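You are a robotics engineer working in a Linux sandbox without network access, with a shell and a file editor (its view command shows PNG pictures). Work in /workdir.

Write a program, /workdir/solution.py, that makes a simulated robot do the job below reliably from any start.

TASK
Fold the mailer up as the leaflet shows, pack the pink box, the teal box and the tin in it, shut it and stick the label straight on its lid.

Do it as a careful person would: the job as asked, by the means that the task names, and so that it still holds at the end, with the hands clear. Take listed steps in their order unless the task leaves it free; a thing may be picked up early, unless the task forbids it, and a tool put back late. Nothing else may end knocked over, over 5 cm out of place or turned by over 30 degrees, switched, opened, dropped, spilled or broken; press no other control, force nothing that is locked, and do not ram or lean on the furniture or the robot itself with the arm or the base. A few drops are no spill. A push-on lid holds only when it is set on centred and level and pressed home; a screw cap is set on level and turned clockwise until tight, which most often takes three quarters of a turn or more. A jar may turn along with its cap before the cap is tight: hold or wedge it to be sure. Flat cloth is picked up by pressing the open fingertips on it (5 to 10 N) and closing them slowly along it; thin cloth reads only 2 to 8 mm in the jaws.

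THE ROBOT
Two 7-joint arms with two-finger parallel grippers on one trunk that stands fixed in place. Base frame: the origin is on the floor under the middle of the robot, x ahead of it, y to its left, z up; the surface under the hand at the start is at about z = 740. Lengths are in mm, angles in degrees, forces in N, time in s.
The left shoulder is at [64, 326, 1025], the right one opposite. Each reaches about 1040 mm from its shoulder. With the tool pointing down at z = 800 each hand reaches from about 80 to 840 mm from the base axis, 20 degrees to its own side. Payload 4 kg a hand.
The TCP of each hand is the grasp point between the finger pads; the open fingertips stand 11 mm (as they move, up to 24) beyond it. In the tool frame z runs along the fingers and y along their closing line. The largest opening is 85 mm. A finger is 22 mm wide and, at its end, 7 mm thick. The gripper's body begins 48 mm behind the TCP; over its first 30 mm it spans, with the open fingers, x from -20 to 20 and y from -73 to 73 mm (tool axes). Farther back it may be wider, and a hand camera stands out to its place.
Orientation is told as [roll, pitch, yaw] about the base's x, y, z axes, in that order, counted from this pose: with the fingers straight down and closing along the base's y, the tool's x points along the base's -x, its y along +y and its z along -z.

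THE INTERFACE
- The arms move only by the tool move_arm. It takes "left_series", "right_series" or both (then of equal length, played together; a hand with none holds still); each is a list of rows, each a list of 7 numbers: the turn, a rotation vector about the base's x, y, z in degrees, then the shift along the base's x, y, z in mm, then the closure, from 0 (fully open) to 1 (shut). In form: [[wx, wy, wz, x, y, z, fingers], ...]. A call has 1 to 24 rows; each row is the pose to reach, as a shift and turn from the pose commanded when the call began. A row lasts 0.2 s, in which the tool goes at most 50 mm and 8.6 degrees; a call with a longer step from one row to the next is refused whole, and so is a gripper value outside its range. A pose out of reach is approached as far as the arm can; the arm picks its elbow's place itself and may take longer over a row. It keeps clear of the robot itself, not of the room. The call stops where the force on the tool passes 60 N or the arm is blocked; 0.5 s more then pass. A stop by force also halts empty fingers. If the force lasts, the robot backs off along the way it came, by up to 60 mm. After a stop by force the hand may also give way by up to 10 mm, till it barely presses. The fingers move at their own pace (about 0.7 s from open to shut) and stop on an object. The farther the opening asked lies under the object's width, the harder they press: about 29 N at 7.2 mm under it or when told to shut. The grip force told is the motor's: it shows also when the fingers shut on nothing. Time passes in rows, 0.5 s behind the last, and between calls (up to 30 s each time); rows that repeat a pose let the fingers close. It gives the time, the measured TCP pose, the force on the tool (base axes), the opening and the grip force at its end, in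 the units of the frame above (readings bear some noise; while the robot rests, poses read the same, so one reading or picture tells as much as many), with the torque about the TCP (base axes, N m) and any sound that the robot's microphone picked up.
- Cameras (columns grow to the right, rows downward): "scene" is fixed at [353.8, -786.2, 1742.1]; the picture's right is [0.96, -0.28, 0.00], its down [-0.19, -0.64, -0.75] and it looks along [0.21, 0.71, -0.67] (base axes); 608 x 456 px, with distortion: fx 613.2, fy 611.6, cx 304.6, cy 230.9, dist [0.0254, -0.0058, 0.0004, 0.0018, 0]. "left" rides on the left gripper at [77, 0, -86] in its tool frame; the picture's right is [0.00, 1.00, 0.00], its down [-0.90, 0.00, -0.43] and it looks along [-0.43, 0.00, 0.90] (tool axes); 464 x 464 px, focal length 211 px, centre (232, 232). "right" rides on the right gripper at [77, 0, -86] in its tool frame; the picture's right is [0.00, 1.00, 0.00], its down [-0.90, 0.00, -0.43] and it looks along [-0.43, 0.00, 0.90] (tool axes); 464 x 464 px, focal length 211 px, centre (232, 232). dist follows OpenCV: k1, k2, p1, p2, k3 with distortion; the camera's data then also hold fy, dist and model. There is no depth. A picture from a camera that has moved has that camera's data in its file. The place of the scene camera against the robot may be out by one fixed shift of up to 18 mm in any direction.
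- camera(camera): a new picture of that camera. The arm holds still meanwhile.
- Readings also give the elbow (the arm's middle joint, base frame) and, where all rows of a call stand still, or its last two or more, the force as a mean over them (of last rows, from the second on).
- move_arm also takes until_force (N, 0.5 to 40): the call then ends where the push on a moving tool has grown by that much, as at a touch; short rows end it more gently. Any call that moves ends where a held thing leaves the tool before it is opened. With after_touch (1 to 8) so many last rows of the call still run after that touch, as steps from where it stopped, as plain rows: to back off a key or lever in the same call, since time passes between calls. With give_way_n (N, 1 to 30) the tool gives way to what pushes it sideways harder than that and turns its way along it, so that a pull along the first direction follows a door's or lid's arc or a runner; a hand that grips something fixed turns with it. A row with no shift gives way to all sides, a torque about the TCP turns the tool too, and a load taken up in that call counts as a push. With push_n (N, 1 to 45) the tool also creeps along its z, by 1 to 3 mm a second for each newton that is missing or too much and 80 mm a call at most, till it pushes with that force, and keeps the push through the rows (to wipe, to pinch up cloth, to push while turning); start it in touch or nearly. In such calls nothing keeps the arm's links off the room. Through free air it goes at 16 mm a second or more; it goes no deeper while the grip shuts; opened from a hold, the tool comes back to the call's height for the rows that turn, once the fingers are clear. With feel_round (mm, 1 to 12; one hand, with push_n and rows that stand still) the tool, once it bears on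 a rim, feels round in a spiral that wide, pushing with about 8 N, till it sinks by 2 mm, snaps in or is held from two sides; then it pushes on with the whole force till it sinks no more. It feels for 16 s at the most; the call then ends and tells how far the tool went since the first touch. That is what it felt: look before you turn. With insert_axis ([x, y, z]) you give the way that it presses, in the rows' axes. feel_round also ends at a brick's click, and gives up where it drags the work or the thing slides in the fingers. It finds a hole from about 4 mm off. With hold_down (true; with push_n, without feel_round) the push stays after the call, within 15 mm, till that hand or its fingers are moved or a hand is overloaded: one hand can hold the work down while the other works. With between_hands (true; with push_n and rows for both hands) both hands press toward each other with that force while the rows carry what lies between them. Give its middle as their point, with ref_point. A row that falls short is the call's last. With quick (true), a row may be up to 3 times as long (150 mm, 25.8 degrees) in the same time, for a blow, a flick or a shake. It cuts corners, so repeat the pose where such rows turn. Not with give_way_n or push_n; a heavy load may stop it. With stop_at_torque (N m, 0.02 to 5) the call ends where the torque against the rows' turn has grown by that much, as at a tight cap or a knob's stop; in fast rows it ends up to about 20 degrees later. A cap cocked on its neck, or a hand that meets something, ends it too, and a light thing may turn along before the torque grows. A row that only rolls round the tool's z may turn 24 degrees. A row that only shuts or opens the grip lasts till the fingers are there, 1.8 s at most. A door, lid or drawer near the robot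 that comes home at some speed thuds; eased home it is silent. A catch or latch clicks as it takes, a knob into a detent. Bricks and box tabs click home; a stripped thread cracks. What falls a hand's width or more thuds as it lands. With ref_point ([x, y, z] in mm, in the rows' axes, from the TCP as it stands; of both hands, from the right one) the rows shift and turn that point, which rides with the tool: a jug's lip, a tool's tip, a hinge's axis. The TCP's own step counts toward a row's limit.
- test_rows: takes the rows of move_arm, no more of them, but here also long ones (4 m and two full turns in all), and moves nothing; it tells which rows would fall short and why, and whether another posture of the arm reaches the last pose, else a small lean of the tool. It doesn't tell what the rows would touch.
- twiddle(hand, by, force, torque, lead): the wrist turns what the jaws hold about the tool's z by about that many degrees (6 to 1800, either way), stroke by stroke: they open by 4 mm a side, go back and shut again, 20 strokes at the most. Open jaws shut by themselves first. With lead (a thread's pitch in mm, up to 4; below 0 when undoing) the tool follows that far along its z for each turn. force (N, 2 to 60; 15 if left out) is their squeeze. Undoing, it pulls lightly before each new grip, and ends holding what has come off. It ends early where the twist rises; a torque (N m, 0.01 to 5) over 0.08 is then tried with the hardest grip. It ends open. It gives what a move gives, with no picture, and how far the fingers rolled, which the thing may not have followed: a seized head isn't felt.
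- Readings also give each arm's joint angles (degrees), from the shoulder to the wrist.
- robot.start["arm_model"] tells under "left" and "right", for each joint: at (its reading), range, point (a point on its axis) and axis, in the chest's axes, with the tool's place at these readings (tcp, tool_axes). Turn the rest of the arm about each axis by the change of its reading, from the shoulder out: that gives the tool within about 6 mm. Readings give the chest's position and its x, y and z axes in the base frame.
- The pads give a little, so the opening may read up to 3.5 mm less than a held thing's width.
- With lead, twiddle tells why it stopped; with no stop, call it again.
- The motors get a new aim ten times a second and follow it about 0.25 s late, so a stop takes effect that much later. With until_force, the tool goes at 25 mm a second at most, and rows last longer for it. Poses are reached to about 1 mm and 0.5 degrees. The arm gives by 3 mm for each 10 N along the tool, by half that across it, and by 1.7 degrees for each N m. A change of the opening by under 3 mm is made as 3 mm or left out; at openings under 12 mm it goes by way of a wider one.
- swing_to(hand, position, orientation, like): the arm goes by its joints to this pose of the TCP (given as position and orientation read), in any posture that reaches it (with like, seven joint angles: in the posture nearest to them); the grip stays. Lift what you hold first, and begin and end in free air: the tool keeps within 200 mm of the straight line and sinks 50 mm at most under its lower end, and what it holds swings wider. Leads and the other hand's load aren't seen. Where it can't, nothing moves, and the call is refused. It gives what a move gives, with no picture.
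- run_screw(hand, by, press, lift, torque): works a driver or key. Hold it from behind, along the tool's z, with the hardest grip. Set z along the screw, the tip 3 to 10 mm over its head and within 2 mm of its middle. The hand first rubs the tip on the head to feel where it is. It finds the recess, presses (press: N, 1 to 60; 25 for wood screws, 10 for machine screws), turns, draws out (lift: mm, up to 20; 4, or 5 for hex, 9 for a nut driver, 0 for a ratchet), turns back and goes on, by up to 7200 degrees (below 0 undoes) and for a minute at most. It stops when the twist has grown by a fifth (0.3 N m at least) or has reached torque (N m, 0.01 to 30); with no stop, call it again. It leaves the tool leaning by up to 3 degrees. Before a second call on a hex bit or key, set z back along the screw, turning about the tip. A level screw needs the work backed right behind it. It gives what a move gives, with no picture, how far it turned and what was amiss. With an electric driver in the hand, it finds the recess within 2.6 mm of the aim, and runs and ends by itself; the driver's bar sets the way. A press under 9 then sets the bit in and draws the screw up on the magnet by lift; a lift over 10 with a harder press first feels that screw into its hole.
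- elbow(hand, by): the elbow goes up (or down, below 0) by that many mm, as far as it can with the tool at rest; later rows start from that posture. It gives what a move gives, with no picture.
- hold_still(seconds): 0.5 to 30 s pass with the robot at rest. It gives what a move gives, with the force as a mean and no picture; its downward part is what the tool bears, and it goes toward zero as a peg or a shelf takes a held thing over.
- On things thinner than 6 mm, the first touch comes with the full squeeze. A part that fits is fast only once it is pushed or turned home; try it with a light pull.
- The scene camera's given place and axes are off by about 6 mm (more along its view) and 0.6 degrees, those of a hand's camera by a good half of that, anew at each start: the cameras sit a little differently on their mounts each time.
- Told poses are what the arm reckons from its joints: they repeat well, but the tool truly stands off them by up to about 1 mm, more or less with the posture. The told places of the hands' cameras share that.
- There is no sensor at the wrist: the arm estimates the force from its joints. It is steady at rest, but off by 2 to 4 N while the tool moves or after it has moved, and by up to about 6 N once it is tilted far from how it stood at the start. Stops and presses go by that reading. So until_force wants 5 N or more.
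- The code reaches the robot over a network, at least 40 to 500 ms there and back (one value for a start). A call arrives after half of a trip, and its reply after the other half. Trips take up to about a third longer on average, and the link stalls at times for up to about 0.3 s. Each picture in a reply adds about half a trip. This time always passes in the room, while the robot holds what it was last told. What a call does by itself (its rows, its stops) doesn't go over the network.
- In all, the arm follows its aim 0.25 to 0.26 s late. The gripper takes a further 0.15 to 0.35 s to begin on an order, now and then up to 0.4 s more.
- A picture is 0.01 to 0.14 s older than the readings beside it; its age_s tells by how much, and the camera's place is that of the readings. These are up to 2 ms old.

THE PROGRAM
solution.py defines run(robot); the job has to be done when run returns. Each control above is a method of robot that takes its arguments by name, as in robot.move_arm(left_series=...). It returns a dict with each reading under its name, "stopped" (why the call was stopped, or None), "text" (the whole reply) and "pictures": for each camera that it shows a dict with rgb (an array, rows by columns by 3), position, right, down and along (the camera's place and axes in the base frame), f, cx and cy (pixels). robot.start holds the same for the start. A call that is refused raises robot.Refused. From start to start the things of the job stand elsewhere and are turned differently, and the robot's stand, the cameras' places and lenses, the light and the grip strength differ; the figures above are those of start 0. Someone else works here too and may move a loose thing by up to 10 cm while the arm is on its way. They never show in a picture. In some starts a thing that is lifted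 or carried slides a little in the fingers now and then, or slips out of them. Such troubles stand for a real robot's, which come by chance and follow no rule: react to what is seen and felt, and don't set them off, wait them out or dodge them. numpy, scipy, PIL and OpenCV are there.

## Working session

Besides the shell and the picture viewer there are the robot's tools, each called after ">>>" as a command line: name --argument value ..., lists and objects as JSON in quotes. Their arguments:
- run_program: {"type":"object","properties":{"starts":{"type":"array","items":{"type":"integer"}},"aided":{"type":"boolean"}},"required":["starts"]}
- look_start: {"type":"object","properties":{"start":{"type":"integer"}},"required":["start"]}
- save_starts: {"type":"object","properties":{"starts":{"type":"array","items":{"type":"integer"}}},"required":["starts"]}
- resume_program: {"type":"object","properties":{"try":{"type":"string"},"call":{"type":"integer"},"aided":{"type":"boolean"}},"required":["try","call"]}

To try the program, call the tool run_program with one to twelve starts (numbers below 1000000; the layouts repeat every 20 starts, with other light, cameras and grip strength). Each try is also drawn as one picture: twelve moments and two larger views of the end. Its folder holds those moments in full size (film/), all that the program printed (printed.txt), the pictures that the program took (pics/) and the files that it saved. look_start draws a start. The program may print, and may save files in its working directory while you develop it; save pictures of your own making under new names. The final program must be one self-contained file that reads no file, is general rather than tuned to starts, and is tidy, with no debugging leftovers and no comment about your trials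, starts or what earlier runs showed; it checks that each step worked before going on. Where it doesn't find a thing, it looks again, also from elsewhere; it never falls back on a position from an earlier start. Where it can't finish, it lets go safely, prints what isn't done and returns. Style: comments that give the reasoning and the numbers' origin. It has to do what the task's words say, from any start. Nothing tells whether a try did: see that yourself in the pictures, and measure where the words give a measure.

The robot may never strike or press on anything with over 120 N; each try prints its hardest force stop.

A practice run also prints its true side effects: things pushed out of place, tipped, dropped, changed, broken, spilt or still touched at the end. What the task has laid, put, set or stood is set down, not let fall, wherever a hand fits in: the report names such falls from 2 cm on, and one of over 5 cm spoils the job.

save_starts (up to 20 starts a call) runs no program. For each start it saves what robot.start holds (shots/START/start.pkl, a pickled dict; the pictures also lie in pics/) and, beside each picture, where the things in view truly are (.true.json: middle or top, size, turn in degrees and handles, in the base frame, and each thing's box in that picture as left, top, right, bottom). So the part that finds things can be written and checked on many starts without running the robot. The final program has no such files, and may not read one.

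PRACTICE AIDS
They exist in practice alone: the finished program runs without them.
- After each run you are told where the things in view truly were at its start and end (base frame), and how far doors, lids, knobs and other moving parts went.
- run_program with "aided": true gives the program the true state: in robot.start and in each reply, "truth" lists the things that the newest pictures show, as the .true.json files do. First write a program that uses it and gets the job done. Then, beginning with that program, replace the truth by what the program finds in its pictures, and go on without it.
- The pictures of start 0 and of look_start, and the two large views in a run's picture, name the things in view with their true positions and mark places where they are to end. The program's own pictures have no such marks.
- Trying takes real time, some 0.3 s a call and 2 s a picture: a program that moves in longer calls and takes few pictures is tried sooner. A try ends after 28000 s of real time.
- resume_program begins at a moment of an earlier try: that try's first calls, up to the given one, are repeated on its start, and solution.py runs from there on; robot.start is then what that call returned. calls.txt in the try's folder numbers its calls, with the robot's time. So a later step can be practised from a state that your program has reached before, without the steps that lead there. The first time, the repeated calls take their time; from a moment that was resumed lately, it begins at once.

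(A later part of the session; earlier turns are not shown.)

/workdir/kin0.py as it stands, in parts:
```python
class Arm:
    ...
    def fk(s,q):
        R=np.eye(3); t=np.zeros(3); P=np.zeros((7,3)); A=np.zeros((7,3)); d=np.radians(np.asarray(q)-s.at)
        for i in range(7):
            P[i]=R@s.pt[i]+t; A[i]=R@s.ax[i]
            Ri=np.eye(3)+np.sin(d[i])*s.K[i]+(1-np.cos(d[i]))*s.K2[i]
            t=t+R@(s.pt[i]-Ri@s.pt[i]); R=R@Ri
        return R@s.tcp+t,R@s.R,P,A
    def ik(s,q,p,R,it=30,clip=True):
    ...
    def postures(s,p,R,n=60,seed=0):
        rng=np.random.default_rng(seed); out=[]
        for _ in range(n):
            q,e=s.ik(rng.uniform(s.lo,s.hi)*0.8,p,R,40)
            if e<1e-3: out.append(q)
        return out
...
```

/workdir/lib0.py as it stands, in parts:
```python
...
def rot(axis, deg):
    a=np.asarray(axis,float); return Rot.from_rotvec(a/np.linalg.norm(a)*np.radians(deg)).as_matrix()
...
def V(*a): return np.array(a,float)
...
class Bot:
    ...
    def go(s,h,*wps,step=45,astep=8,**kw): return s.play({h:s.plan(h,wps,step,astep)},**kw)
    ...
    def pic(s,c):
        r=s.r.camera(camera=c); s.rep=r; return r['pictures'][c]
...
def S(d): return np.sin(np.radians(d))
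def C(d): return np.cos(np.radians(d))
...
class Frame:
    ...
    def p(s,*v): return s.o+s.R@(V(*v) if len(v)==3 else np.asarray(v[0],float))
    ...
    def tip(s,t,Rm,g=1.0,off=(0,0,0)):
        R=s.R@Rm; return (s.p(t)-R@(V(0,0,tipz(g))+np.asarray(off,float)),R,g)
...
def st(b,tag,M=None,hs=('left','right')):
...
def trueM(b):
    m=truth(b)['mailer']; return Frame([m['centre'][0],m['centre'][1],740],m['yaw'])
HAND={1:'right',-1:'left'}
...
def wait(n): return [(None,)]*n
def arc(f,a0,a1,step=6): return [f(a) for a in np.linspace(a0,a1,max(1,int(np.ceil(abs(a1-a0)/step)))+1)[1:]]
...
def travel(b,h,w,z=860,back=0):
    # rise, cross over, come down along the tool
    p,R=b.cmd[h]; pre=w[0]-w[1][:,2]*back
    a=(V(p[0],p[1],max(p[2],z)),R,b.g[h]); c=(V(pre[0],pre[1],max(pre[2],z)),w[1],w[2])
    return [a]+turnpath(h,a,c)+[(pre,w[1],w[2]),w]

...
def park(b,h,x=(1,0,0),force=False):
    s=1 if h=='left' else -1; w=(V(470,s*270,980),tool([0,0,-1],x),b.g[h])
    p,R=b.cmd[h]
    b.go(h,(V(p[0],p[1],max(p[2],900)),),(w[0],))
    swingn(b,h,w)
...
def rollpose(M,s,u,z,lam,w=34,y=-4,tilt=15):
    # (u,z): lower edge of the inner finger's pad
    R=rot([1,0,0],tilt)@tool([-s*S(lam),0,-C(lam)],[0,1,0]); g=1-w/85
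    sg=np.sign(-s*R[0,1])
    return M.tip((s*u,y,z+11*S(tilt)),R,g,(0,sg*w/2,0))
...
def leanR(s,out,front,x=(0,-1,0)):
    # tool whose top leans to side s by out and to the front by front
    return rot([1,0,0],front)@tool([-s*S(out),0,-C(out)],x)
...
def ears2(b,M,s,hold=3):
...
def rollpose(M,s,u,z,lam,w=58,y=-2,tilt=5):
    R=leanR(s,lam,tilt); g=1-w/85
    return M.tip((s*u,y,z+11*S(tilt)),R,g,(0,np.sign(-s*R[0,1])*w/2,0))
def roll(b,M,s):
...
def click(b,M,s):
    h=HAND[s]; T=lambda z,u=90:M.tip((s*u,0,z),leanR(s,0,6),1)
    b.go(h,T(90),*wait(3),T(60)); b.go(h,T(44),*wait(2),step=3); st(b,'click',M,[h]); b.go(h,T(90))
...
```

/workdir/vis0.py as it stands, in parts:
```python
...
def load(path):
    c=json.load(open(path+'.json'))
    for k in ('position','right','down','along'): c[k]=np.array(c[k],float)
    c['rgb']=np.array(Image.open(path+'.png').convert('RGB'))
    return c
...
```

View /workdir/v/leaf.png

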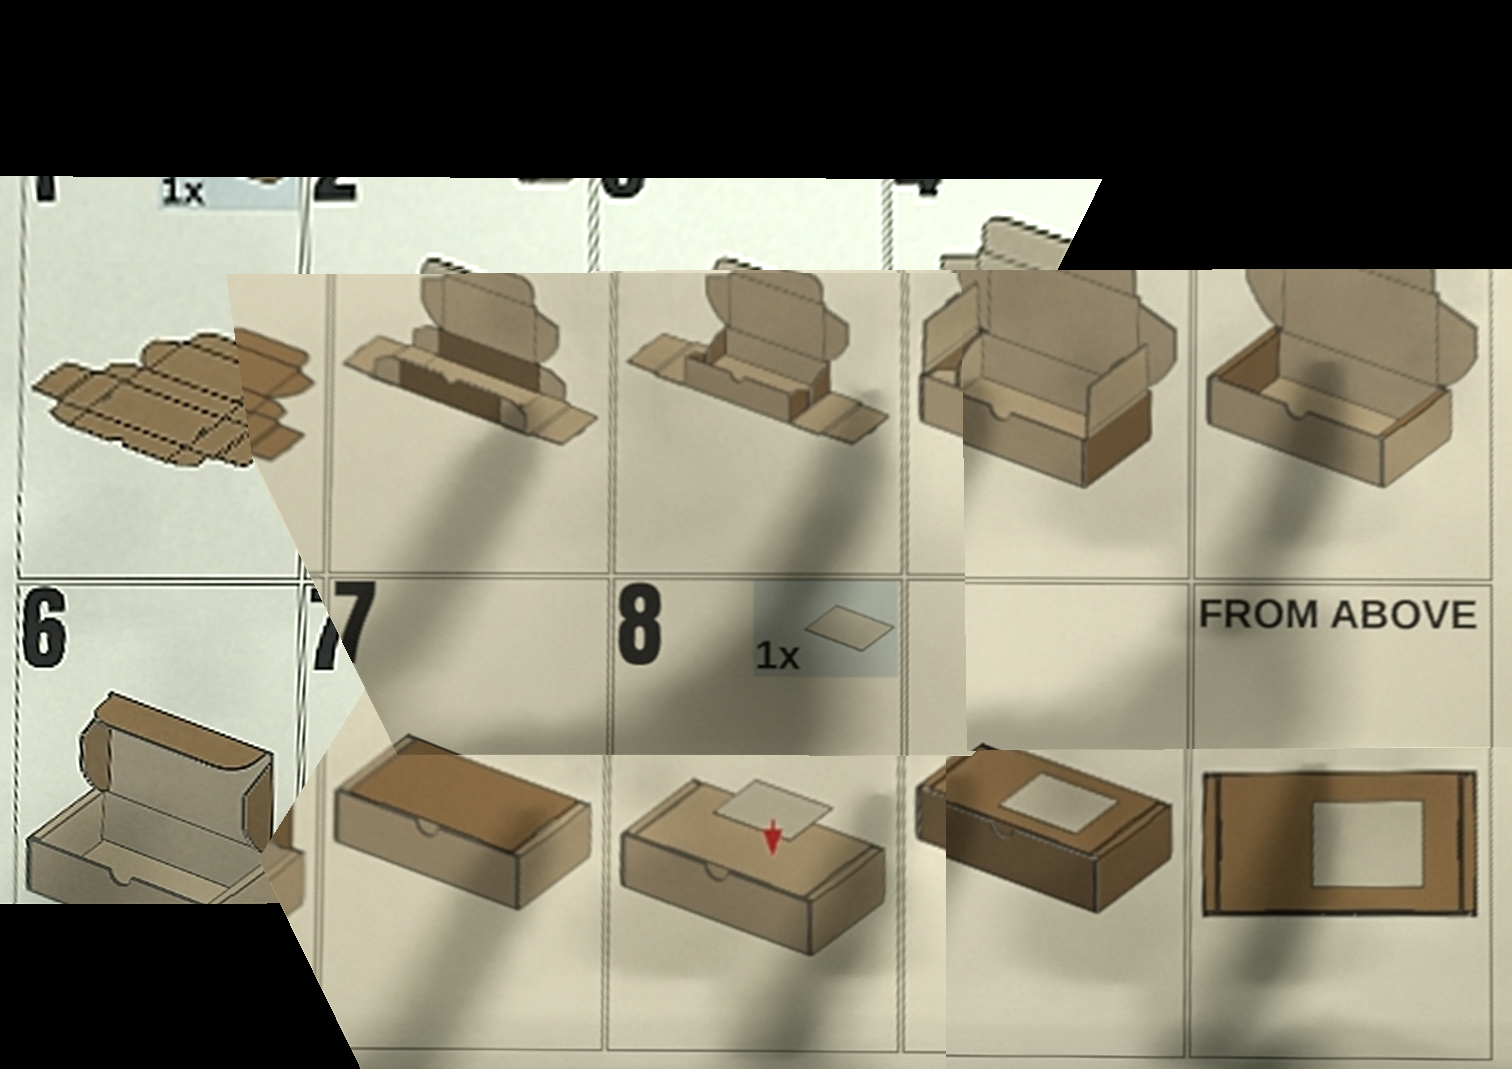

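```bash
cd /workdir && ls runs | tail -8; ls runs/036_start18 runs/036_start18/pics; cat runs/036_start18/printed.txt | cut -c1-260 | head -60; python3 -c "
import json
T=json.load(open('shots/18/pics/000_scene.true.json'))
for t in (T if isinstance(T,list) else T.get('things',T)): print(t)
" | cut -c1-420
```

```text
029_start18
030_start18
031_start18
032_start18
033_start18
034_start18
035_start18
036_start18
runs/036_start18:
calls.txt
film
film.png
pics
printed.txt
solution.py

runs/036_start18/pics:
149_scene.json
149_scene.png
186_right.json
186_right.png
188_right.json
188_right.png
198_scene.json
198_scene.png
228_left.json
228_left.png
236_scene.json
236_scene.png
238_left.json
238_left.png
swing left [-18.  22. -37.  96.  14.  66. -22.] [-16.  22. -34.  96.  13.  66. -21.]
hold t350 M[554, 0, 741],-91,0 FW=89 BW=89 LID=0 lFE=90 lBE=90 lOW=91 lWT=94 lIW=85 |l [-55.   -3.2  13.7] F[-4. -6. 37.]
ear t364 M[555, -1, 741],-91,0 FW=89 lFE=90 lBE=90 lOW=90 lWT=94 lIW=85 rBE=144 |r [69.3 21.7 12.8] F[-2.  4. -0.]
 off t371 M[555, -1, 741],-91,0 FW=89 BW=89 lFE=90 lBE=90 lOW=90 lWT=94 lIW=85
ear t378 M[556, -1, 741],-91,0 FW=89 lFE=90 lBE=90 lOW=90 lWT=94 lIW=85 rFE=152 rBE=83 |r [ 68.8 -21.9  12.5] F[-2.  6. -1.]
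 off t385 M[556, -1, 741],-91,0 FW=89 BW=89 LID=0 lFE=90 lBE=90 lOW=90 lWT=94 lIW=85
45 t403 M[556, -1, 741],-91,0 FW=89 BW=89 lFE=90 lBE=90 lOW=90 lWT=94 lIW=85 rFE=86 |r [136.6 -23.6  73.2] F[ 0.  1. -0.]
92 t406 M[556, -1, 741],-91,0 FW=89 BW=89 lFE=90 lBE=90 lOW=90 lWT=94 lIW=85 rFE=86 |r [ 66.  -23.7  88.9] F[0. 0. 1.]
off t408 M[556, -1, 741],-91,0 FW=89 BW=89 LID=0 lFE=90 lBE=90 lOW=90 lWT=94 lIW=85
90 t424 M[556, -1, 741],-91,0 FW=89 BW=89 lFE=90 lBE=90 lOW=90 lWT=94 lIW=85 rFE=86 rBE=82 |r [128.8  -0.5  78.8] F[-1.  3.  0.]
(64, 77, 25) t427 M[556, -1, 741],-91,0 FW=89 BW=89 lFE=90 lBE=90 lOW=90 lWT=94 lIW=85 rFE=86 rBE=82 |r [90.2 -0.9 65.3] F[ 0.  3. -0.]
(57, 56, 18) t428 M[556, -1, 741],-91,0 FW=89 lFE=90 lBE=90 lOW=90 lWT=94 lIW=85 rFE=86 rBE=82 rOW=2 |r [85.1 -0.6 47.9] F[-2.  2.  1.]
(61, 23, 0) t430 M[556, -1, 741],-91,0 FW=89 lFE=90 lBE=90 lOW=90 lWT=94 lIW=85 rFE=86 rBE=82 rOW=2 rWT=-1 |r [90.5 -1.8 23.2] F[ 0.  0. -0.]
w40 t432 M[556, -1, 741],-91,0 FW=89 lFE=90 lBE=90 lOW=90 lWT=94 lIW=85 rFE=86 rBE=82 rOW=2 rWT=-1 |r [90.7 -2.  20.3] F[ 0.  1. -1.]
40.0 0.2
w26 t434 M[556, -1, 741],-91,0 FW=89 lFE=90 lBE=90 lOW=90 lWT=94 lIW=85 rFE=86 rBE=82 rOW=2 rWT=-1 |r [90.5 -1.4 19.2] F[ 0.  1. -1.]
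26.0 0.0
w0 t436 M[556, -1, 741],-91,0 FW=89 lFE=90 lBE=90 lOW=90 lWT=94 lIW=85 rFE=90 rBE=90 rOW=2 rWT=-1 |r [90.7 -1.8 19. ] F[ 0.  1. -0.]
3.2 17.0
off t439 M[556, -1, 741],-91,0 FW=89 BW=89 lFE=90 lOW=90 lWT=94 lIW=85 rFE=86 rBE=83 |r [91.2 -2.4 91.2] F[ 0.  1. -1.]
click t443 M[556, -1, 741],-91,0 FW=89 BW=89 lFE=90 lOW=90 lWT=94 lIW=85 rFE=86 rBE=83 rOW=2 |r [90.5 -0.1 43.9] F[-0.  0.  1.]
swing left [-18.  22. -37.  96.  14.  66. -22.] [-17.  22. -36.  96.  14.  66. -22.]
swing right [-18.  22. -37.  96.  14.  66. -22.] [-17.  22. -35.  96.  14.  66. -22.]
box t467 M[550, 6, 742],-91,0 lFE=89 lOW=89 lWT=95 lIW=84 rFE=86 rOW=3 rWT=-1 rIW=-1
pinched t480 M[550, 5, 742],-91,0 LID=1 lFE=89 lOW=89 lWT=95 lIW=84 rFE=86 rBE=82 |l [-103.4   50.3  106.7] F[ 2.  2. -1.] |r [102.3  50.3 106.2] F[-2.  3. -0.]
2.8 2.8
rwing t489 M[549, 6, 742],-91,0 BW=89 LID=1 lOW=89 lWT=95 lIW=84 rFE=86 rBE=82 rWG=129 |r [ 70.1  34.7 107.3] F[ 2. -2.  4.]
lwing t501 M[550, 8, 742],-92,0 LID=1 lFE=89 lOW=89 lWT=95 lIW=84 lWG=130 rFE=86 rBE=82 rWG=65 |l [-69.1  34.  108. ] F[ 2. -0.  2.]
roff t507 M[552, 7, 742],-92,0 FW=89 BW=90 LID=1 lFE=89 lOW=89 lWT=95 lIW=84 lWG=63 rWG=64
t60 t517 M[529, 26, 742],-110,0 FW=89 BW=90 LID=1 TK=2 lFE=89 lOW=89 lWT=95 lIW=84 lWG=80 rWG=64 |l [-92.6  32.5 108.2] F[1. 1. 4.] |r [ 24.7  53.6 166. ] F[-1.  4.  0.]
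t140 t520 M[523, 37, 742],-118,0 FW=89 BW=90 LID=1 TK=2 lFE=89 lOW=89 lWT=95 lIW=84 lWG=89 rWG=64 |l [-92.7  32.5 107.8] F[0. 1. 2.] |r [ 24.8  48.9 121.6] F[ 0.  3. -1.]
tshut t524 M[523, 37, 742],-118,0 FW=89 BW=90 LID=1 TK=2 lFE=89 lOW=89 lWT=95 lIW=84 lWG=89 rWG=64 |l [-92.7  32.6 107.8] F[0. 2. 3.] |r [ 23.6  48.7 118.9] F[ 0.  3. -1.]
0.0
toff t549 M[517, 47, 742],-125,0 FW=89 BW=90 LID=1 TK=2 lFE=89 lOW=89 lWT=95 lIW=84 lWG=96 rWG=64
swing left [-18.  22. -37.  96.  14.  66. -22.] [-17.  22. -34.  96.  13.  66. -21.]
stop t567 M[531, 21, 756],-125,24 FW=92 BW=90 LID=1 TK=1 lFE=89 lIW=85 rFE=86 rBE=82 rOW=3 rWG=64 |l [-20.2 -64.   24.2] F[-3. -1.  8.]
a60 t574 M[531, 19, 756],-125,23 FW=92 BW=90 LID=1 TK=1 lFE=89 lIW=85 lWG=74 rFE=86 rBE=82 rOW=3 |r [ 19.6  22.  120.9] F[-1.  3. -0.]
a40 t576 M[531, 18, 756],-125,23 FW=92 BW=90 LID=1 TK=1 lFE=89 lWG=74 rFE=86 rBE=82 rOW=3 rWG=64 |r [ 20.3   0.6 104.1] F[-1.  2. -0.]
a28 t577 M[530, 18, 756],-126,24 FW=92 BW=92 LID=6 TK=1 lFE=89 lIW=85 lWG=74 rFE=86 rBE=82 rWG=64 |r [21.4 -6.4 93.2] F[1. 3. 4.]
a20 t578 M[527, 17, 753],-130,21 FW=92 BW=92 LID=13 TK=1 lIW=85 lWG=74 rFE=86 rBE=82 rOW=3 rWG=64 |r [23.  -9.1 86.1] F[3. 6. 9.]
a10 t580 M[523, 15, 748],-136,16 FW=92 BW=92 LID=30 lWT=94 lIW=85 lWG=74 rFE=86 rBE=82 rWG=62 |r [ 22.9 -10.9  76.1] F[ 3.  7. 13.]
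a0 t582 M[518, 15, 744],-138,8 FW=92 BW=92 LID=30 lWT=95 lIW=84 lWG=72 rFE=86 rBE=82 rWG=58 |r [24.2 -7.  69.9] F[ 5.  9. 22.]
a-6 t583 M[518, 15, 742],-138,3 FW=92 BW=92 LID=31 lWT=96 lIW=84 lWG=71 rFE=86 rBE=82 rWG=57 |r [24.1 -2.4 66.2] F[ 6. 14. 27.]
off t590 M[529, 16, 753],-128,20 FW=92 BW=92 LID=16 lIW=84 lWG=71 rFE=86 rBE=82 rOW=3 rWG=58
later t611 M[529, 16, 753],-128,20 FW=91 BW=91 LID=16 lIW=84 lWG=71 rFE=86 rBE=82 rOW=3 rWG=59
{'name': 'mailer', 'centre': [630.0, -2.0, 741.0], 'size': [186.0, 99.0, 3.0], 'yaw': -86.0, 'tilt': 0, 'foot_top_z': [740.0, 743.0], 'box': [262, 229, 309, 283]}
{'name': 'pink box', 'centre': [584.0, 373.0, 752.0], 'size': [42.0, 42.0, 24.0], 'yaw': -131.0, 'tilt': 0, 'foot_top_z': [740.0, 764.0], 'box': [273, 382, 309, 421]}
{'name': 'mailer inside', 'top': [634.0, -2.0, 743.0], 'size': [142.0, 72.0], 'yaw': -86.0}
{'name': 'teal box', 'centre': [775.0, 326.0, 752.0], 'size': [42.0, 42.0, 24.0], 'yaw': -16.0, 'tilt': 0, 'foot_top_z': [740.0, 764.0], 'box': [167, 353, 201, 387]}
{'name': 'tin', 'centre': [676.0, 306.0, 750.0], 'size': [44.0, 44.0, 21.0], 'yaw': -158.0, 'tilt': 0, 'foot_top_z': [740.0, 761.0], 'box': [230, 351, 255, 377]}
{'name': 'label', 'centre': [673.0, -331.0, 816.0], 'size': [76.0, 60.0, 0.0], 'yaw': -74.0, 'tilt': 0, 'foot_top_z': [815.0, 816.0], 'box': [270, 149, 296, 165]}
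{'name': 'mailer right front ear', 'centre': [565.0, -118.0, 741.0], 'handles': [[570.0, -134.0, 741.0]], 'moves': 'turns', 'axis': [-1.0, -0.07, 0.0], 'pivot': [562.0, -97.0, 741.0], 'now': -0.0, 'shut_open': [90.0, 0.0], 'box': [309, 220, 326, 231]}
{'name': 'mailer left inner wall', 'centre': [618.0, 170.0, 741.0], 'handles': [[617.0, 186.0, 741.0]], 'moves': 'turns', 'axis': [1.0, 0.07, 0.0], 'pivot': [620.0, 146.0, 741.0], 'now': 0.0, 'shut_open': [90.0, 0.0], 'box': [261, 302, 307, 322]}
{'name': 'mailer left front ear', 'centre': [550.0, 103.0, 741.0], 'handles': [[552.0, 120.0, 741.0]], 'moves': 'turns', 'axis': [1.0, 0.07, 0.0], 'pivot': [549.0, 82.0, 741.0], 'now': -0.0, 'shut_open': [90.0, 0.0], 'box': [309, 282, 330, 298]}
{'name': 'mailer left wall top', 'centre': [620.0, 143.0, 741.0], 'moves': 'turns', 'axis': [1.0, 0.07, 0.0], 'pivot': [620.0, 140.0, 741.0], 'now': 0.0, 'shut_open': [90.0, 0.0], 'box': [262, 300, 307, 302]}
{'name': 'mailer front wall', 'centre': [556.0, -7.0, 741.0], 'moves': 'turns', 'axis': [-0.07, 1.0, 0.0], 'pivot': [581.0, -6.0, 741.0], 'now': 0.0, 'shut_open': [90.0, 0.0], 'box': [308, 230, 331, 283]}
{'name': 'mailer left outer wall', 'centre': [622.0, 115.0, 741.0], 'moves': 'turns', 'axis': [1.0, 0.07, 0.0], 'pivot': [623.0, 91.0, 741.0], 'now': -0.0, 'shut_open': [90.0, 0.0], 'box': [259, 283, 309, 301]}
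{'name': 'mailer right outer wall', 'centre': [638.0, -120.0, 741.0], 'moves': 'turns', 'axis': [-1.0, -0.07, 0.0], 'pivot': [636.0, -95.0, 741.0], 'now': -0.0, 'shut_open': [90.0, 0.0], 'box': [267, 218, 308, 229]}
{'name': 'mailer right wall top', 'centre': [640.0, -148.0, 741.0], 'moves': 'turns', 'axis': [-1.0, -0.07, 0.0], 'pivot': [640.0, -144.0, 741.0], 'now': 0.0, 'shut_open': [90.0, 0.0], 'box': [270, 216, 306, 218]}
{'name': 'mailer right inner wall', 'centre': [642.0, -175.0, 741.0], 'handles': [[643.0, -191.0, 741.0]], 'moves': 'turns', 'axis': [-1.0, -0.07, 0.0], 'pivot': [640.0, -151.0, 741.0], 'now': 0.0, 'shut_open': [90.0, 0.0], 'box': [270, 205, 306, 216]}
{'name': 'mailer left back ear', 'centre': [695.0, 114.0, 741.0], 'handles': [[690.0, 130.0, 741.0]], 'moves': 'turns', 'axis': [1.0, 0.07, 0.0], 'pivot': [698.0, 93.0, 741.0], 'now': 0.0, 'shut_open': [90.0, 0.0], 'box': [240, 282, 261, 298]}
```

View /workdir/start0/pics/000_scene.png

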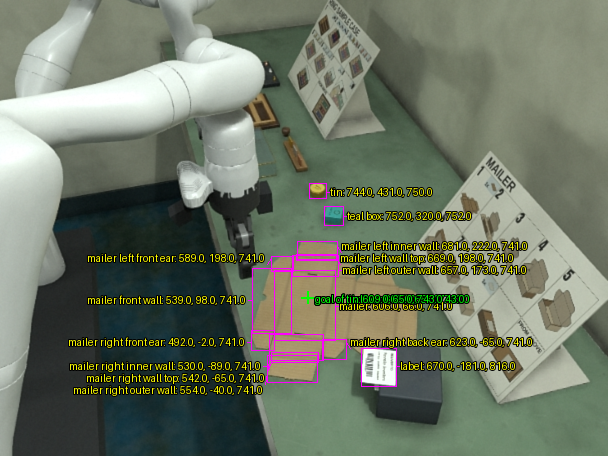

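```bash
cd /workdir && cat >> lib0.py <<'EOF'
def wallhold(M,s,z,w,y=-8): return M.tip((s*90,y,z),leanR(s,0,8),1-w/85)
def wallgrab(b,M,s):
    h=HAND[s]; b.go(h,*travel(b,h,wallhold(M,s,70,34),z=880)); b.go(h,wallhold(M,s,24,34),step=15)
    b.go(h,(None,None,1),*wait(4)); b.go(h,wallhold(M,s,19,0),*wait(2)); st(b,'wallhold',M,[h]); print(b.last[h+'_finger_gap'],b.last[h+'_grasp_force'])
def wallleave(b,M,s):
    b.go(HAND[s],wallhold(M,s,23,0),(None,None,0.6),*wait(4),wallhold(M,s,100,34),step=20)
def owlift(b,M,s,dz=-1,pen=5):
    h=HAND[s]; tilt=7; g=0.4; RR=leanR(s,tilt,0)
    off=(0,np.sign(RR[0,1]*s)*85*(1-g)/2,0); z0=7*S(tilt)
    T=lambda u,z: M.tip(V(s*(93.5+u),-24,z),RR,g,off)
    r=lambda a:np.interp(a,[0,70,90],[101-pen,101-pen,84])
    A=lambda a:T(r(a)*C(a),z0+dz+r(a)*S(a)+3*min(1,a/10))
    b.go(h,*travel(b,h,T(109,8),z=830)); st(b,'above',M,[h])
    b.go(h,T(108,z0+dz),*wait(2),step=3); st(b,'down',M,[h]); b.pic(h)
    b.go(h,T(101-pen,z0+dz),*wait(2),step=3); st(b,'push',M,[h]); b.pic(h)
    b.go(h,*arc(A,0,10,5)); st(b,'10',M,[h])
    b.go(h,*arc(A,10,45,5)); st(b,'45',M,[h])
    b.go(h,*arc(A,45,92,5)); st(b,'92',M,[h])
    b.go(h,T(15,90),T(15,125),step=10); st(b,'off',M,[])
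EOF
cat > exp/e29.py <<'EOF'
def run(robot):
    b=Bot(robot); b.pic('scene'); M=trueM(b)
    wallgrab(b,M,-1); ears2(b,M,1); owlift(b,M,1)
EOF
cat lib0.py kin0.py exp/e29.py > solution.py; sed -n 108,114p runs/035_start18/calls.txt | cut -c1-200
```

```text
108 317.6 s move_arm
109 320.4 s move_arm
110 329.8 s swing_to
111 332.4 s move_arm
```

>>> resume_program --try "035_start18" --call 110 --aided true

```text
start 18: the program ran to its end; ended at 398 s after 25 calls; force stops 0; side effects: rp mailer left side is still touched; rp mailer left inner is still touched; picture: runs/037_start18/film.png
truly, at the start (base frame, mm): mailer middle [630.0, -2.0, 741.0], turned -86.0 degrees; pink box middle [584.0, 373.0, 752.0], turned -131.0 degrees; mailer inside top [634.0, -2.0, 743.0], turned -86.0 degrees; teal box middle [775.0, 326.0, 752.0], turned -16.0 degrees; tin middle [676.0, 306.0, 750.0], turned -158.0 degrees; label middle [673.0, -331.0, 816.0], turned -74.0 degrees; mailer right front ear middle [565.0, -118.0, 741.0], turned to -0.0 degrees (shut 90.0, open 0.0); mailer left inner wall middle [618.0, 170.0, 741.0], turned to 0.0 degrees (shut 90.0, open 0.0); mailer left front ear middle [550.0, 103.0, 741.0], turned to -0.0 degrees (shut 90.0, open 0.0); mailer left wall top middle [620.0, 143.0, 741.0], turned to 0.0 degrees (shut 90.0, open 0.0); mailer front wall middle [556.0, -7.0, 741.0], turned to 0.0 degrees (shut 90.0, open 0.0); mailer left outer wall middle [622.0, 115.0, 741.0], turned to -0.0 degrees (shut 90.0, open 0.0); mailer right outer wall middle [638.0, -120.0, 741.0], turned to -0.0 degrees (shut 90.0, open 0.0); mailer right wall top middle [640.0, -148.0, 741.0], turned to 0.0 degrees (shut 90.0, open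 0.0); mailer right inner wall middle [642.0, -175.0, 741.0], turned to 0.0 degrees (shut 90.0, open 0.0); mailer left back ear middle [695.0, 114.0, 741.0], turned to 0.0 degrees (shut 90.0, open 0.0)
truly, at the end (base frame, mm): mailer middle [556.0, 0.0, 741.0], turned -91.0 degrees; pink box middle [584.0, 373.0, 752.0], turned -131.0 degrees; mailer inside top [560.0, 0.0, 743.0], turned -91.0 degrees; teal box middle [775.0, 326.0, 752.0], turned -16.0 degrees; tin middle [676.0, 306.0, 750.0], turned -158.0 degrees; label middle [673.0, -331.0, 816.0], turned -74.0 degrees; mailer left wall top middle [558.0, 90.0, 790.0], turned to 94.1 degrees (shut 90.0, open 0.0); mailer left inner wall middle [558.0, 87.0, 766.0], turned to 86.5 degrees (shut 90.0, open 0.0); mailer left outer wall middle [558.0, 94.0, 766.0], turned to 89.7 degrees (shut 90.0, open 0.0); mailer left front ear middle [529.0, 91.0, 765.0], turned to 89.4 degrees (shut 90.0, open 0.0); mailer left lid wing middle [609.0, 99.0, 839.0], turned to 0.1 degrees (shut 90.0, open 0.0); mailer right lid wing middle [604.0, -100.0, 839.0], turned to 0.0 degrees (shut 90.0, open 0.0); mailer front wall middle [506.0, 1.0, 766.0], turned to 88.9 degrees (shut 90.0, open 0.0); mailer back wall middle [605.0, -1.0, 766.0], turned to 88.9 degrees (shut 90.0, open 0.0); mailer tuck flap middle [607.0, -1.0, 907.0], turned to 0.1 degrees (shut 90.0, open 0.0); mailer lid middle [606.0, -1.0, 838.0], turned to 0.5 degrees (shut 90.0, open 0.0)
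truly, parts that move: mailer right front ear turns from 90 (shut) to 0 (open) degrees: -0 at the start, -42.2 to 151.1 on the way, 86.4 at the end; mailer left inner wall turns from 90 (shut) to 0 (open) degrees: 0 at the start, 0 to 86.6 on the way, 86.5 at the end; mailer left front ear turns from 90 (shut) to 0 (open) degrees: -0 at the start, -0 to 89.5 on the way, 89.4 at the end; mailer left wall top turns from 90 (shut) to 0 (open) degrees: 0 at the start, 0 to 94.1 on the way, 94.1 at the end; mailer front wall turns from 90 (shut) to 0 (open) degrees: 0 at the start, 0 to 88.9 on the way, 88.9 at the end; mailer left outer wall turns from 90 (shut) to 0 (open) degrees: -0 at the start, -0 to 89.9 on the way, 89.7 at the end; mailer right outer wall turns from 90 (shut) to 0 (open) degrees: -0 at the start, -0 to 5.5 on the way, -0 at the end; mailer right wall top turns from 90 (shut) to 0 (open) degrees: 0 at the start, -0.1 to 5.1 on the way, -0.1 at the end
wallhold t337 M[555, 0, 741],-91,0 FW=89 BW=89 LID=0 lFE=89 lOW=90 lWT=94 lIW=87 rFE=-42 |l [-89.7  -7.5  22.8] F[-1.  1.  8.]
9.6 20.8
ear t350 M[555, -1, 742],-91,0 lFE=89 lOW=90 lWT=94 lIW=86 rFE=-42 rBE=145 |r [68.2 21.7 13. ] F[-0.  2. -0.]
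 off t357 M[556, -1, 741],-91,0 FW=89 lFE=89 lOW=90 lWT=94 lIW=86
ear t366 M[556, -1, 741],-91,0 FW=89 lFE=89 lOW=90 lWT=94 lIW=86 rFE=151 rBE=82 |r [ 68.3 -21.6  12.5] F[-0.  7.  1.]
 off t373 M[555, -1, 741],-91,0 FW=89 BW=89 lFE=89 lOW=90 lWT=94 lIW=86 rFE=86
above t386 M[555, -1, 741],-91,0 FW=89 lFE=89 lOW=90 lWT=94 lIW=86 rFE=86 |r [177.4 -24.4  10.7] F[-1.  1.  0.]
down t388 M[555, -1, 741],-91,0 FW=89 lFE=89 lOW=90 lWT=94 lIW=86 rFE=86 |r [176.9 -24.2   3.5] F[-0.  1.  3.]
push t390 M[556, 1, 742],-91,0 lFE=89 lOW=90 lWT=94 lIW=86 rFE=86 rBE=82 |r [168.6 -23.4   3.2] F[6. 0. 3.]
10 t392 M[555, 1, 741],-92,0 lFE=90 lOW=90 lWT=94 lIW=86 rFE=86 rBE=82 rOW=6 rWT=5 rIW=5 |r [166.  -24.4  21.3] F[ 4.  1. -1.]
45 t394 M[556, 1, 741],-91,0 FW=89 lFE=90 lOW=90 lWT=94 lIW=86 rFE=86 |r [137.  -24.   74.1] F[ 0.  1. -1.]
92 t396 M[556, 1, 741],-91,0 FW=89 LID=0 lFE=90 lOW=90 lWT=94 lIW=86 rFE=86 rBE=82 |r [ 65.4 -24.2  89.1] F[1. 0. 0.]
off t398 M[556, 0, 741],-91,0 FW=89 BW=89 LID=0 lFE=89 lOW=90 lWT=94 lIW=86
```

```bash
cd /workdir && cat >> lib0.py <<'EOF'
def tilted(M,rho):
    T=Frame(M.o,M.yaw); Rx=rot([1,0,0],-rho); pv=V(0,51,0); T.o=M.p(pv-Rx@pv); T.R=M.R@Rx; return T
def fwhold(M,s,z,w,x=35): return M.tip((s*x,-49.5,z),leanR(s,12,0,(s,0,0)),1-w/85)
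def fwgrab(b,M,s):
    h=HAND[s]; b.go(h,*travel(b,h,fwhold(M,s,70,30),z=880)); b.go(h,fwhold(M,s,16,30),step=15)
    b.go(h,(None,None,1),*wait(4)); b.go(h,fwhold(M,s,12,0),*wait(2)); st(b,'fwhold',M,[h]); print(b.last[h+'_finger_gap'],b.last[h+'_grasp_force'])
def fwleave(b,M,s):
    b.go(HAND[s],fwhold(M,s,16,0),(None,None,0.7),*wait(4),fwhold(M,s,100,26),step=20)
def scoop(b,M,s,rho=12):
    h=HAND[s]; o=HAND[-s]; g=0.4; RR=leanR(s,40,0)
    off=(0,np.sign(RR[0,1]*s)*85*(1-g)/2,0)
    T=lambda u,z: M.tip(V(s*(93.5+u),-32,z),RR,g,off)
    b.go(o,*arc(lambda a:fwhold(tilted(M,a),-s,15,0),0,rho,3)); st(b,'tilt',M,[o])
    b.go(h,*travel(b,h,T(112,20),z=830)); b.go(h,T(112,7),T(86,7),step=6); st(b,'under',M,[h]); b.pic(h)
    A=lambda a:T(86*C(a),7+86*S(a)-6*min(1,a/45))
    b.go(h,*arc(A,0,20,5)); st(b,'20',M,[h])
    b.go(o,*arc(lambda a:fwhold(tilted(M,a),-s,15,0),rho,0,3),fwhold(M,-s,12,0)); st(b,'flat',M,[o])
    b.go(h,*arc(A,20,55,5)); st(b,'55',M,[h])
    b.go(h,*arc(A,55,88,5)); st(b,'88',M,[h])
    b.go(h,T(20,90),T(50,130),step=10); st(b,'off',M,[])
EOF
cat > exp/e30.py <<'EOF'
def run(robot):
    b=Bot(robot); b.pic('scene'); M=trueM(b)
    park(b,'left',(0,1,0))
    fwgrab(b,M,-1); ears2(b,M,1); scoop(b,M,1); roll(b,M,1); click(b,M,1); fwleave(b,M,-1)
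    park(b,'left'); park(b,'right'); b.pic('scene'); st(b,'box',M,[])
EOF
cat lib0.py kin0.py exp/e30.py > solution.py
```

```text
(no output)
```

>>> resume_program --try "035_start18" --call 110 --aided true

```text
start 18: the program crashed; ended at 399 s after 27 calls; force stops 0; side effects: rp mailer front is still touched; picture: runs/038_start18/film.png
truly, at the start (base frame, mm): mailer middle [630.0, -2.0, 741.0], turned -86.0 degrees; pink box middle [584.0, 373.0, 752.0], turned -131.0 degrees; mailer inside top [634.0, -2.0, 743.0], turned -86.0 degrees; teal box middle [775.0, 326.0, 752.0], turned -16.0 degrees; tin middle [676.0, 306.0, 750.0], turned -158.0 degrees; label middle [673.0, -331.0, 816.0], turned -74.0 degrees; mailer right front ear middle [565.0, -118.0, 741.0], turned to -0.0 degrees (shut 90.0, open 0.0); mailer left inner wall middle [618.0, 170.0, 741.0], turned to 0.0 degrees (shut 90.0, open 0.0); mailer left front ear middle [550.0, 103.0, 741.0], turned to -0.0 degrees (shut 90.0, open 0.0); mailer left wall top middle [620.0, 143.0, 741.0], turned to 0.0 degrees (shut 90.0, open 0.0); mailer front wall middle [556.0, -7.0, 741.0], turned to 0.0 degrees (shut 90.0, open 0.0); mailer left outer wall middle [622.0, 115.0, 741.0], turned to -0.0 degrees (shut 90.0, open 0.0); mailer right outer wall middle [638.0, -120.0, 741.0], turned to -0.0 degrees (shut 90.0, open 0.0); mailer right wall top middle [640.0, -148.0, 741.0], turned to 0.0 degrees (shut 90.0, open 0.0); mailer right inner wall middle [642.0, -175.0, 741.0], turned to 0.0 degrees (shut 90.0, open 0.0); mailer left back ear middle [695.0, 114.0, 741.0], turned to 0.0 degrees (shut 90.0, open 0.0)
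truly, at the end (base frame, mm): mailer middle [555.0, 0.0, 742.0], turned -91.0 degrees; pink box middle [584.0, 373.0, 752.0], turned -131.0 degrees; mailer inside top [559.0, 0.0, 743.0], turned -91.0 degrees; teal box middle [775.0, 326.0, 752.0], turned -16.0 degrees; tin middle [676.0, 306.0, 750.0], turned -158.0 degrees; label middle [673.0, -331.0, 816.0], turned -74.0 degrees; mailer front wall middle [506.0, 1.0, 766.0], turned to 90.0 degrees (shut 90.0, open 0.0); mailer left front ear middle [529.0, 91.0, 765.0], turned to 89.4 degrees (shut 90.0, open 0.0); mailer left inner wall middle [557.0, 86.0, 767.0], turned to 85.5 degrees (shut 90.0, open 0.0); mailer left wall top middle [557.0, 90.0, 790.0], turned to 93.7 degrees (shut 90.0, open 0.0); mailer left outer wall middle [557.0, 93.0, 766.0], turned to 89.4 degrees (shut 90.0, open 0.0); mailer back wall middle [605.0, -1.0, 767.0], turned to 88.6 degrees (shut 90.0, open 0.0); mailer right inner wall middle [552.0, -155.0, 792.0], turned to 1.2 degrees (shut 90.0, open 0.0); mailer right lid wing middle [604.0, -101.0, 840.0], turned to 0.0 degrees (shut 90.0, open 0.0); mailer lid middle [606.0, -1.0, 839.0], turned to 0.5 degrees (shut 90.0, open 0.0); mailer right wall top middle [552.0, -134.0, 775.0], turned to 1.1 degrees (shut 90.0, open 0.0)
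truly, parts that move: mailer right front ear turns from 90 (shut) to 0 (open) degrees: -0 at the start, -42.2 to 148 on the way, 88.8 at the end; mailer left inner wall turns from 90 (shut) to 0 (open) degrees: 0 at the start, 0 to 85.5 on the way, 85.5 at the end; mailer left front ear turns from 90 (shut) to 0 (open) degrees: -0 at the start, -0 to 89.4 on the way, 89.4 at the end; mailer left wall top turns from 90 (shut) to 0 (open) degrees: 0 at the start, 0 to 93.9 on the way, 93.7 at the end; mailer front wall turns from 90 (shut) to 0 (open) degrees: 0 at the start, 0 to 90.3 on the way, 90 at the end; mailer left outer wall turns from 90 (shut) to 0 (open) degrees: -0 at the start, -0 to 89.4 on the way, 89.4 at the end; mailer right outer wall turns from 90 (shut) to 0 (open) degrees: -0 at the start, -0 to 82.3 on the way, 82.3 at the end; mailer right wall top turns from 90 (shut) to 0 (open) degrees: 0 at the start, 0 to 8.9 on the way, 1.1 at the end
T=94 lIW=85 rFE=-42 rBE=141 |r [68.5 21.8 12.8] F[ 0.  4. -0.]
 off t365 M[555, 0, 742],-91,0 FW=90 BW=89 lFE=89 lOW=89 lWT=94 lIW=85
ear t374 M[555, 1, 742],-91,0 FW=90 lFE=89 lOW=89 lWT=94 lIW=85 rFE=148 rBE=80 |r [ 68.9 -21.6  12.8] F[-1.  6.  1.]
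 off t381 M[555, 0, 742],-91,0 FW=90 BW=89 lFE=89 lOW=89 lWT=94 lIW=85 rFE=85
tilt t382 M[555, 1, 752],-91,11 FW=90 BW=89 lFE=89 lOW=89 lWT=94 lIW=85 rFE=85 |l [-35.3 -44.3  34.6] F[1. 1. 1.]
under t386 M[556, 1, 753],-91,11 FW=90 lFE=89 lOW=89 lWT=94 lIW=85 rFE=85 rBE=80 rOW=3 rWT=1 rIW=1 |r [160.8 -32.   23.6] F[ 1.  5. -1.]
20 t388 M[555, 0, 754],-92,11 FW=90 lFE=89 lOW=89 lWT=94 lIW=85 rFE=85 rBE=80 rOW=12 rWT=7 rIW=6 |r [155.6 -32.2  50.4] F[-1.  5. -2.]
flat t389 M[555, 0, 742],-91,0 FW=90 lFE=89 lOW=89 lWT=94 lIW=85 rFE=85 rBE=80 rOW=18 rWT=9 rIW=8 |l [-34.7 -49.1  14.6] F[-0.  2.  4.]
55 t391 M[555, 1, 742],-91,0 FW=90 lFE=89 lOW=89 lWT=94 lIW=85 rFE=86 rOW=48 rWT=9 rIW=8 |r [124.  -32.1  87.7] F[ 1.  4. -0.]
88 t394 M[554, 1, 742],-91,0 FW=90 lFE=89 lOW=89 lWT=94 lIW=85 rFE=89 rOW=82 rWT=7 rIW=6 |r [ 77.4 -32.6 103.3] F[ 1.  4. -1.]
off t396 M[555, 0, 742],-91,0 FW=90 BW=89 LID=0 lFE=89 lOW=89 lWT=94 lIW=86 rWT=1 rIW=1
  NOTE right hand out of reach, approached as far as the arm can: row 9 (row 9: joint 7 at its end (1 is at the shoulder); short by 3.0 mm and 10.0 degrees)
Traceback (most recent call last):
  File "solution.py", line 504, in run
    fwgrab(b,M,-1); ears2(b,M,1); scoop(b,M,1); roll(b,M,1); click(b,M,1); fwleave(b,M,-1)
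                                                ~~~~^^^^^^^
  File "solution.py", line 372, in roll
    b.go(h,*travel(b,h,P(200,46,25),z=870))
    ~~~~^^^^^^^^^^^^^^^^^^^^^^^^^^^^^^^^^^^
  File "solution.py", line 56, in go
    def go(s,h,*wps,step=45,astep=8,**kw): return s.play({h:s.plan(h,wps,step,astep)},**kw)
                                                  ~~~~~~^^^^^^^^^^^^^^^^^^^^^^^^^^^^^^^^^^^
  File "solution.py", line 39, in play
    s.last=s.r.move_arm(**a,**kw)
           ~~~~~~~~~~~~^^^^^^^^^^
Refused: row 1 steps farther than a row can; nothing moved
```

```bash
cd /workdir && cat > t1.py <<'EOF'
import pickle
exec(open('lib0.py').read()); exec(open('kin0.py').read())
start=pickle.load(open('shots/18/start.pkl','rb'))
A=Arm(start,'right'); print(A.lo,A.hi)
M=Frame([555,0,740],-90)
def track(A,q,path):
    Q=[]
    for w in path:
        q,e=A.ik(q,w[0],w[1],12,clip=False); Q.append(q)
    return np.array(Q)
P=lambda *a,**k:rollpose(M,1,*a,**k)
E=lambda th,r=92:(93.4+r*C(th)+1.5*S(th)+6.3,1.5+r*S(th)-1.5*C(th)-3,25)
path=[P(200,46,25)]+[P(*E(t)) for t in (33,42,52,62,72,82,90)]+[P(*k) for k in ((80,88,25),(64,77,25),(57,67,22),(57,56,18),(58,46,12),(60,36,6),(61,23,0))]
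Qs=A.postures(*path[0][:2],n=150)
rows=[]
for q in Qs:
    Q=track(A,q,path); m=np.minimum(Q-A.lo,A.hi-Q).min(0); el=A.fk(q)[2][3]
    rows.append((m.min(),q,Q[-1],el))
rows.sort(key=lambda r:-r[0])
for r in rows[:30]: print(round(r[0]),r[1].round(),r[2].round(),r[3].round())
EOF
python3 t1.py
```

```text
[-175. -126. -175.    2. -175. -117. -175.] [175. 126. 175. 145. 175. 117. 175.]
45 [ -44.   81.  -86.  100. -110.  -61.  -51.] [  -6.   70.  -72.   88. -106.  -72.  -77.] [ 352. -624. 1098.]
45 [ -42.   71.  -73.  100. -122.  -49.  -43.] [  -2.   61.  -57.   88. -119.  -61.  -71.] [ 346. -602. 1171.]
45 [-44.  81. -86. 100.  70.  61. 129.] [ -6.  70. -72.  88.  74.  72. 103.] [ 352. -624. 1098.]
45 [ -42.   69.  -71.  100. -125.  -47.  -41.] [  -1.   60.  -54.   88. -121.  -59.  -70.] [ 346. -597. 1182.]
43 [-43.  77. -81. 100.  66.  56. 132.] [ -5.  67. -66.  88.  69.  68. 105.] [ 350. -618. 1126.]
42 [ 20.  49.  38. 103. 113. -60.  58.] [ 56.  55.  51.  91. 130. -53.  11.] [ 361. -228. 1300.]
42 [ 21.  49.  40. 103. 112. -61.  58.] [ 56.  56.  52.  91. 129. -54.  12.] [ 362. -223. 1298.]
42 [ 22.  50.  42. 103. 111. -63.  59.] [ 57.  57.  54.  91. 127. -55.  13.] [ 363. -214. 1293.]
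42 [ 27.  54.  52. 103. 105. -70.  61.] [ 60.  61.  63.  91. 120. -61.  17.] [ 368. -179. 1268.]
42 [ -44.   83.  -89.  100. -107.  -64.  -52.] [  -7.   72.  -75.   88. -104.  -75.  -78.] [ 354. -627. 1079.]
41 [-43.  74. -77. 100.  62.  52. 134.] [ -4.  64. -61.  88.  65.  64. 107.] [ 348. -611. 1149.]
39 [ 32.  59.  62. 103. 100. -78.  63.] [ 63.  66.  72.  91. 113. -68.  21.] [ 374. -147. 1237.]
37 [-43.  87. -93. 100.  76.  69. 126.] [ -8.  75. -80.  88.  80.  80. 101.] [ 356. -628. 1052.]
35 [ 33.  61.  65. 103.  99. -82.  64.] [ 64.  68.  75.  91. 110. -71.  22.] [ 376. -135. 1223.]
35 [-41.  68. -69. 100.  53.  46. 140.] [ -1.  59. -52.  88.  57.  57. 111.] [ 345. -593. 1188.]
34 [ 34.  62.  67. 103.  98. -83.  64.] [ 64.  69.  76.  91. 109. -72.  22.] [ 377. -131. 1218.]
33 [ -38.   61.  -59.  100. -139.  -39.  -30.] [   5.   53.  -39.   89. -135.  -50.  -61.] [ 343. -563. 1232.]
32 [ -43.   91.  -98.  100. -100.  -75.  -55.] [ -8.  79. -85.  88. -96. -85. -80.] [ 360. -626. 1021.]
32 [-43.  92. -99. 100.  81.  75. 125.] [ -8.  80. -86.  88.  85.  85. 100.] [ 360. -625. 1016.]
31 [  8.  44.  19. 102. 124. -49.  50.] [ 49.  50.  36.  91. 144. -46.   1.] [ 354. -295. 1324.]
27 [ -37.   59.  -56.  100. -145.  -37.  -26.] [   8.   52.  -34.   89. -140.  -48.  -58.] [ 343. -550. 1246.]
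27 [-148.  -66. -109.  100.   96.  -88.   64.] [-118.  -72. -100.   88.  106.  -77.   24.] [ 381. -115. 1193.]
21 [ -1.  44.   5. 102. 134. -42.  42.] [ 43.  48.  27.  90. 154. -43.  -6.] [ 350. -342. 1330.]
20 [-36.  59. -55. 100.  34.  36. 155.] [  8.  51. -33.  89.  39.  47. 123.] [ 343. -548. 1248.]
19 [ -39.  102. -112.  100.  -90.  -90.  -57.] [ -7.  89. -99.  88. -85. -98. -80.] [ 369. -603.  940.]
18 [  37.   73.   82.  103.  -90.   99. -115.] [  66.   80.   91.   91.  -82.   86. -154.] [ 387.  -93. 1142.]
18 [  34.   63.   69.  103.  -83.   85. -116.] [  65.   70.   78.   91.  -72.   74. -157.] [ 378. -125. 1208.]
18 [  34.   63.   68.  103.  -83.   84. -116.] [  64.   70.   77.   91.  -72.   73. -157.] [ 378. -128. 1213.]
18 [ -39.  103. -113.  100.   90.   91.  123.] [  -7.   90. -100.   88.   95.   99.  100.] [ 370. -600.  935.]
17 [ -34.   56.  -50.  100. -155.  -34.  -18.] [  13.   49.  -25.   89. -149.  -44.  -51.] [ 342. -529. 1265.]
```

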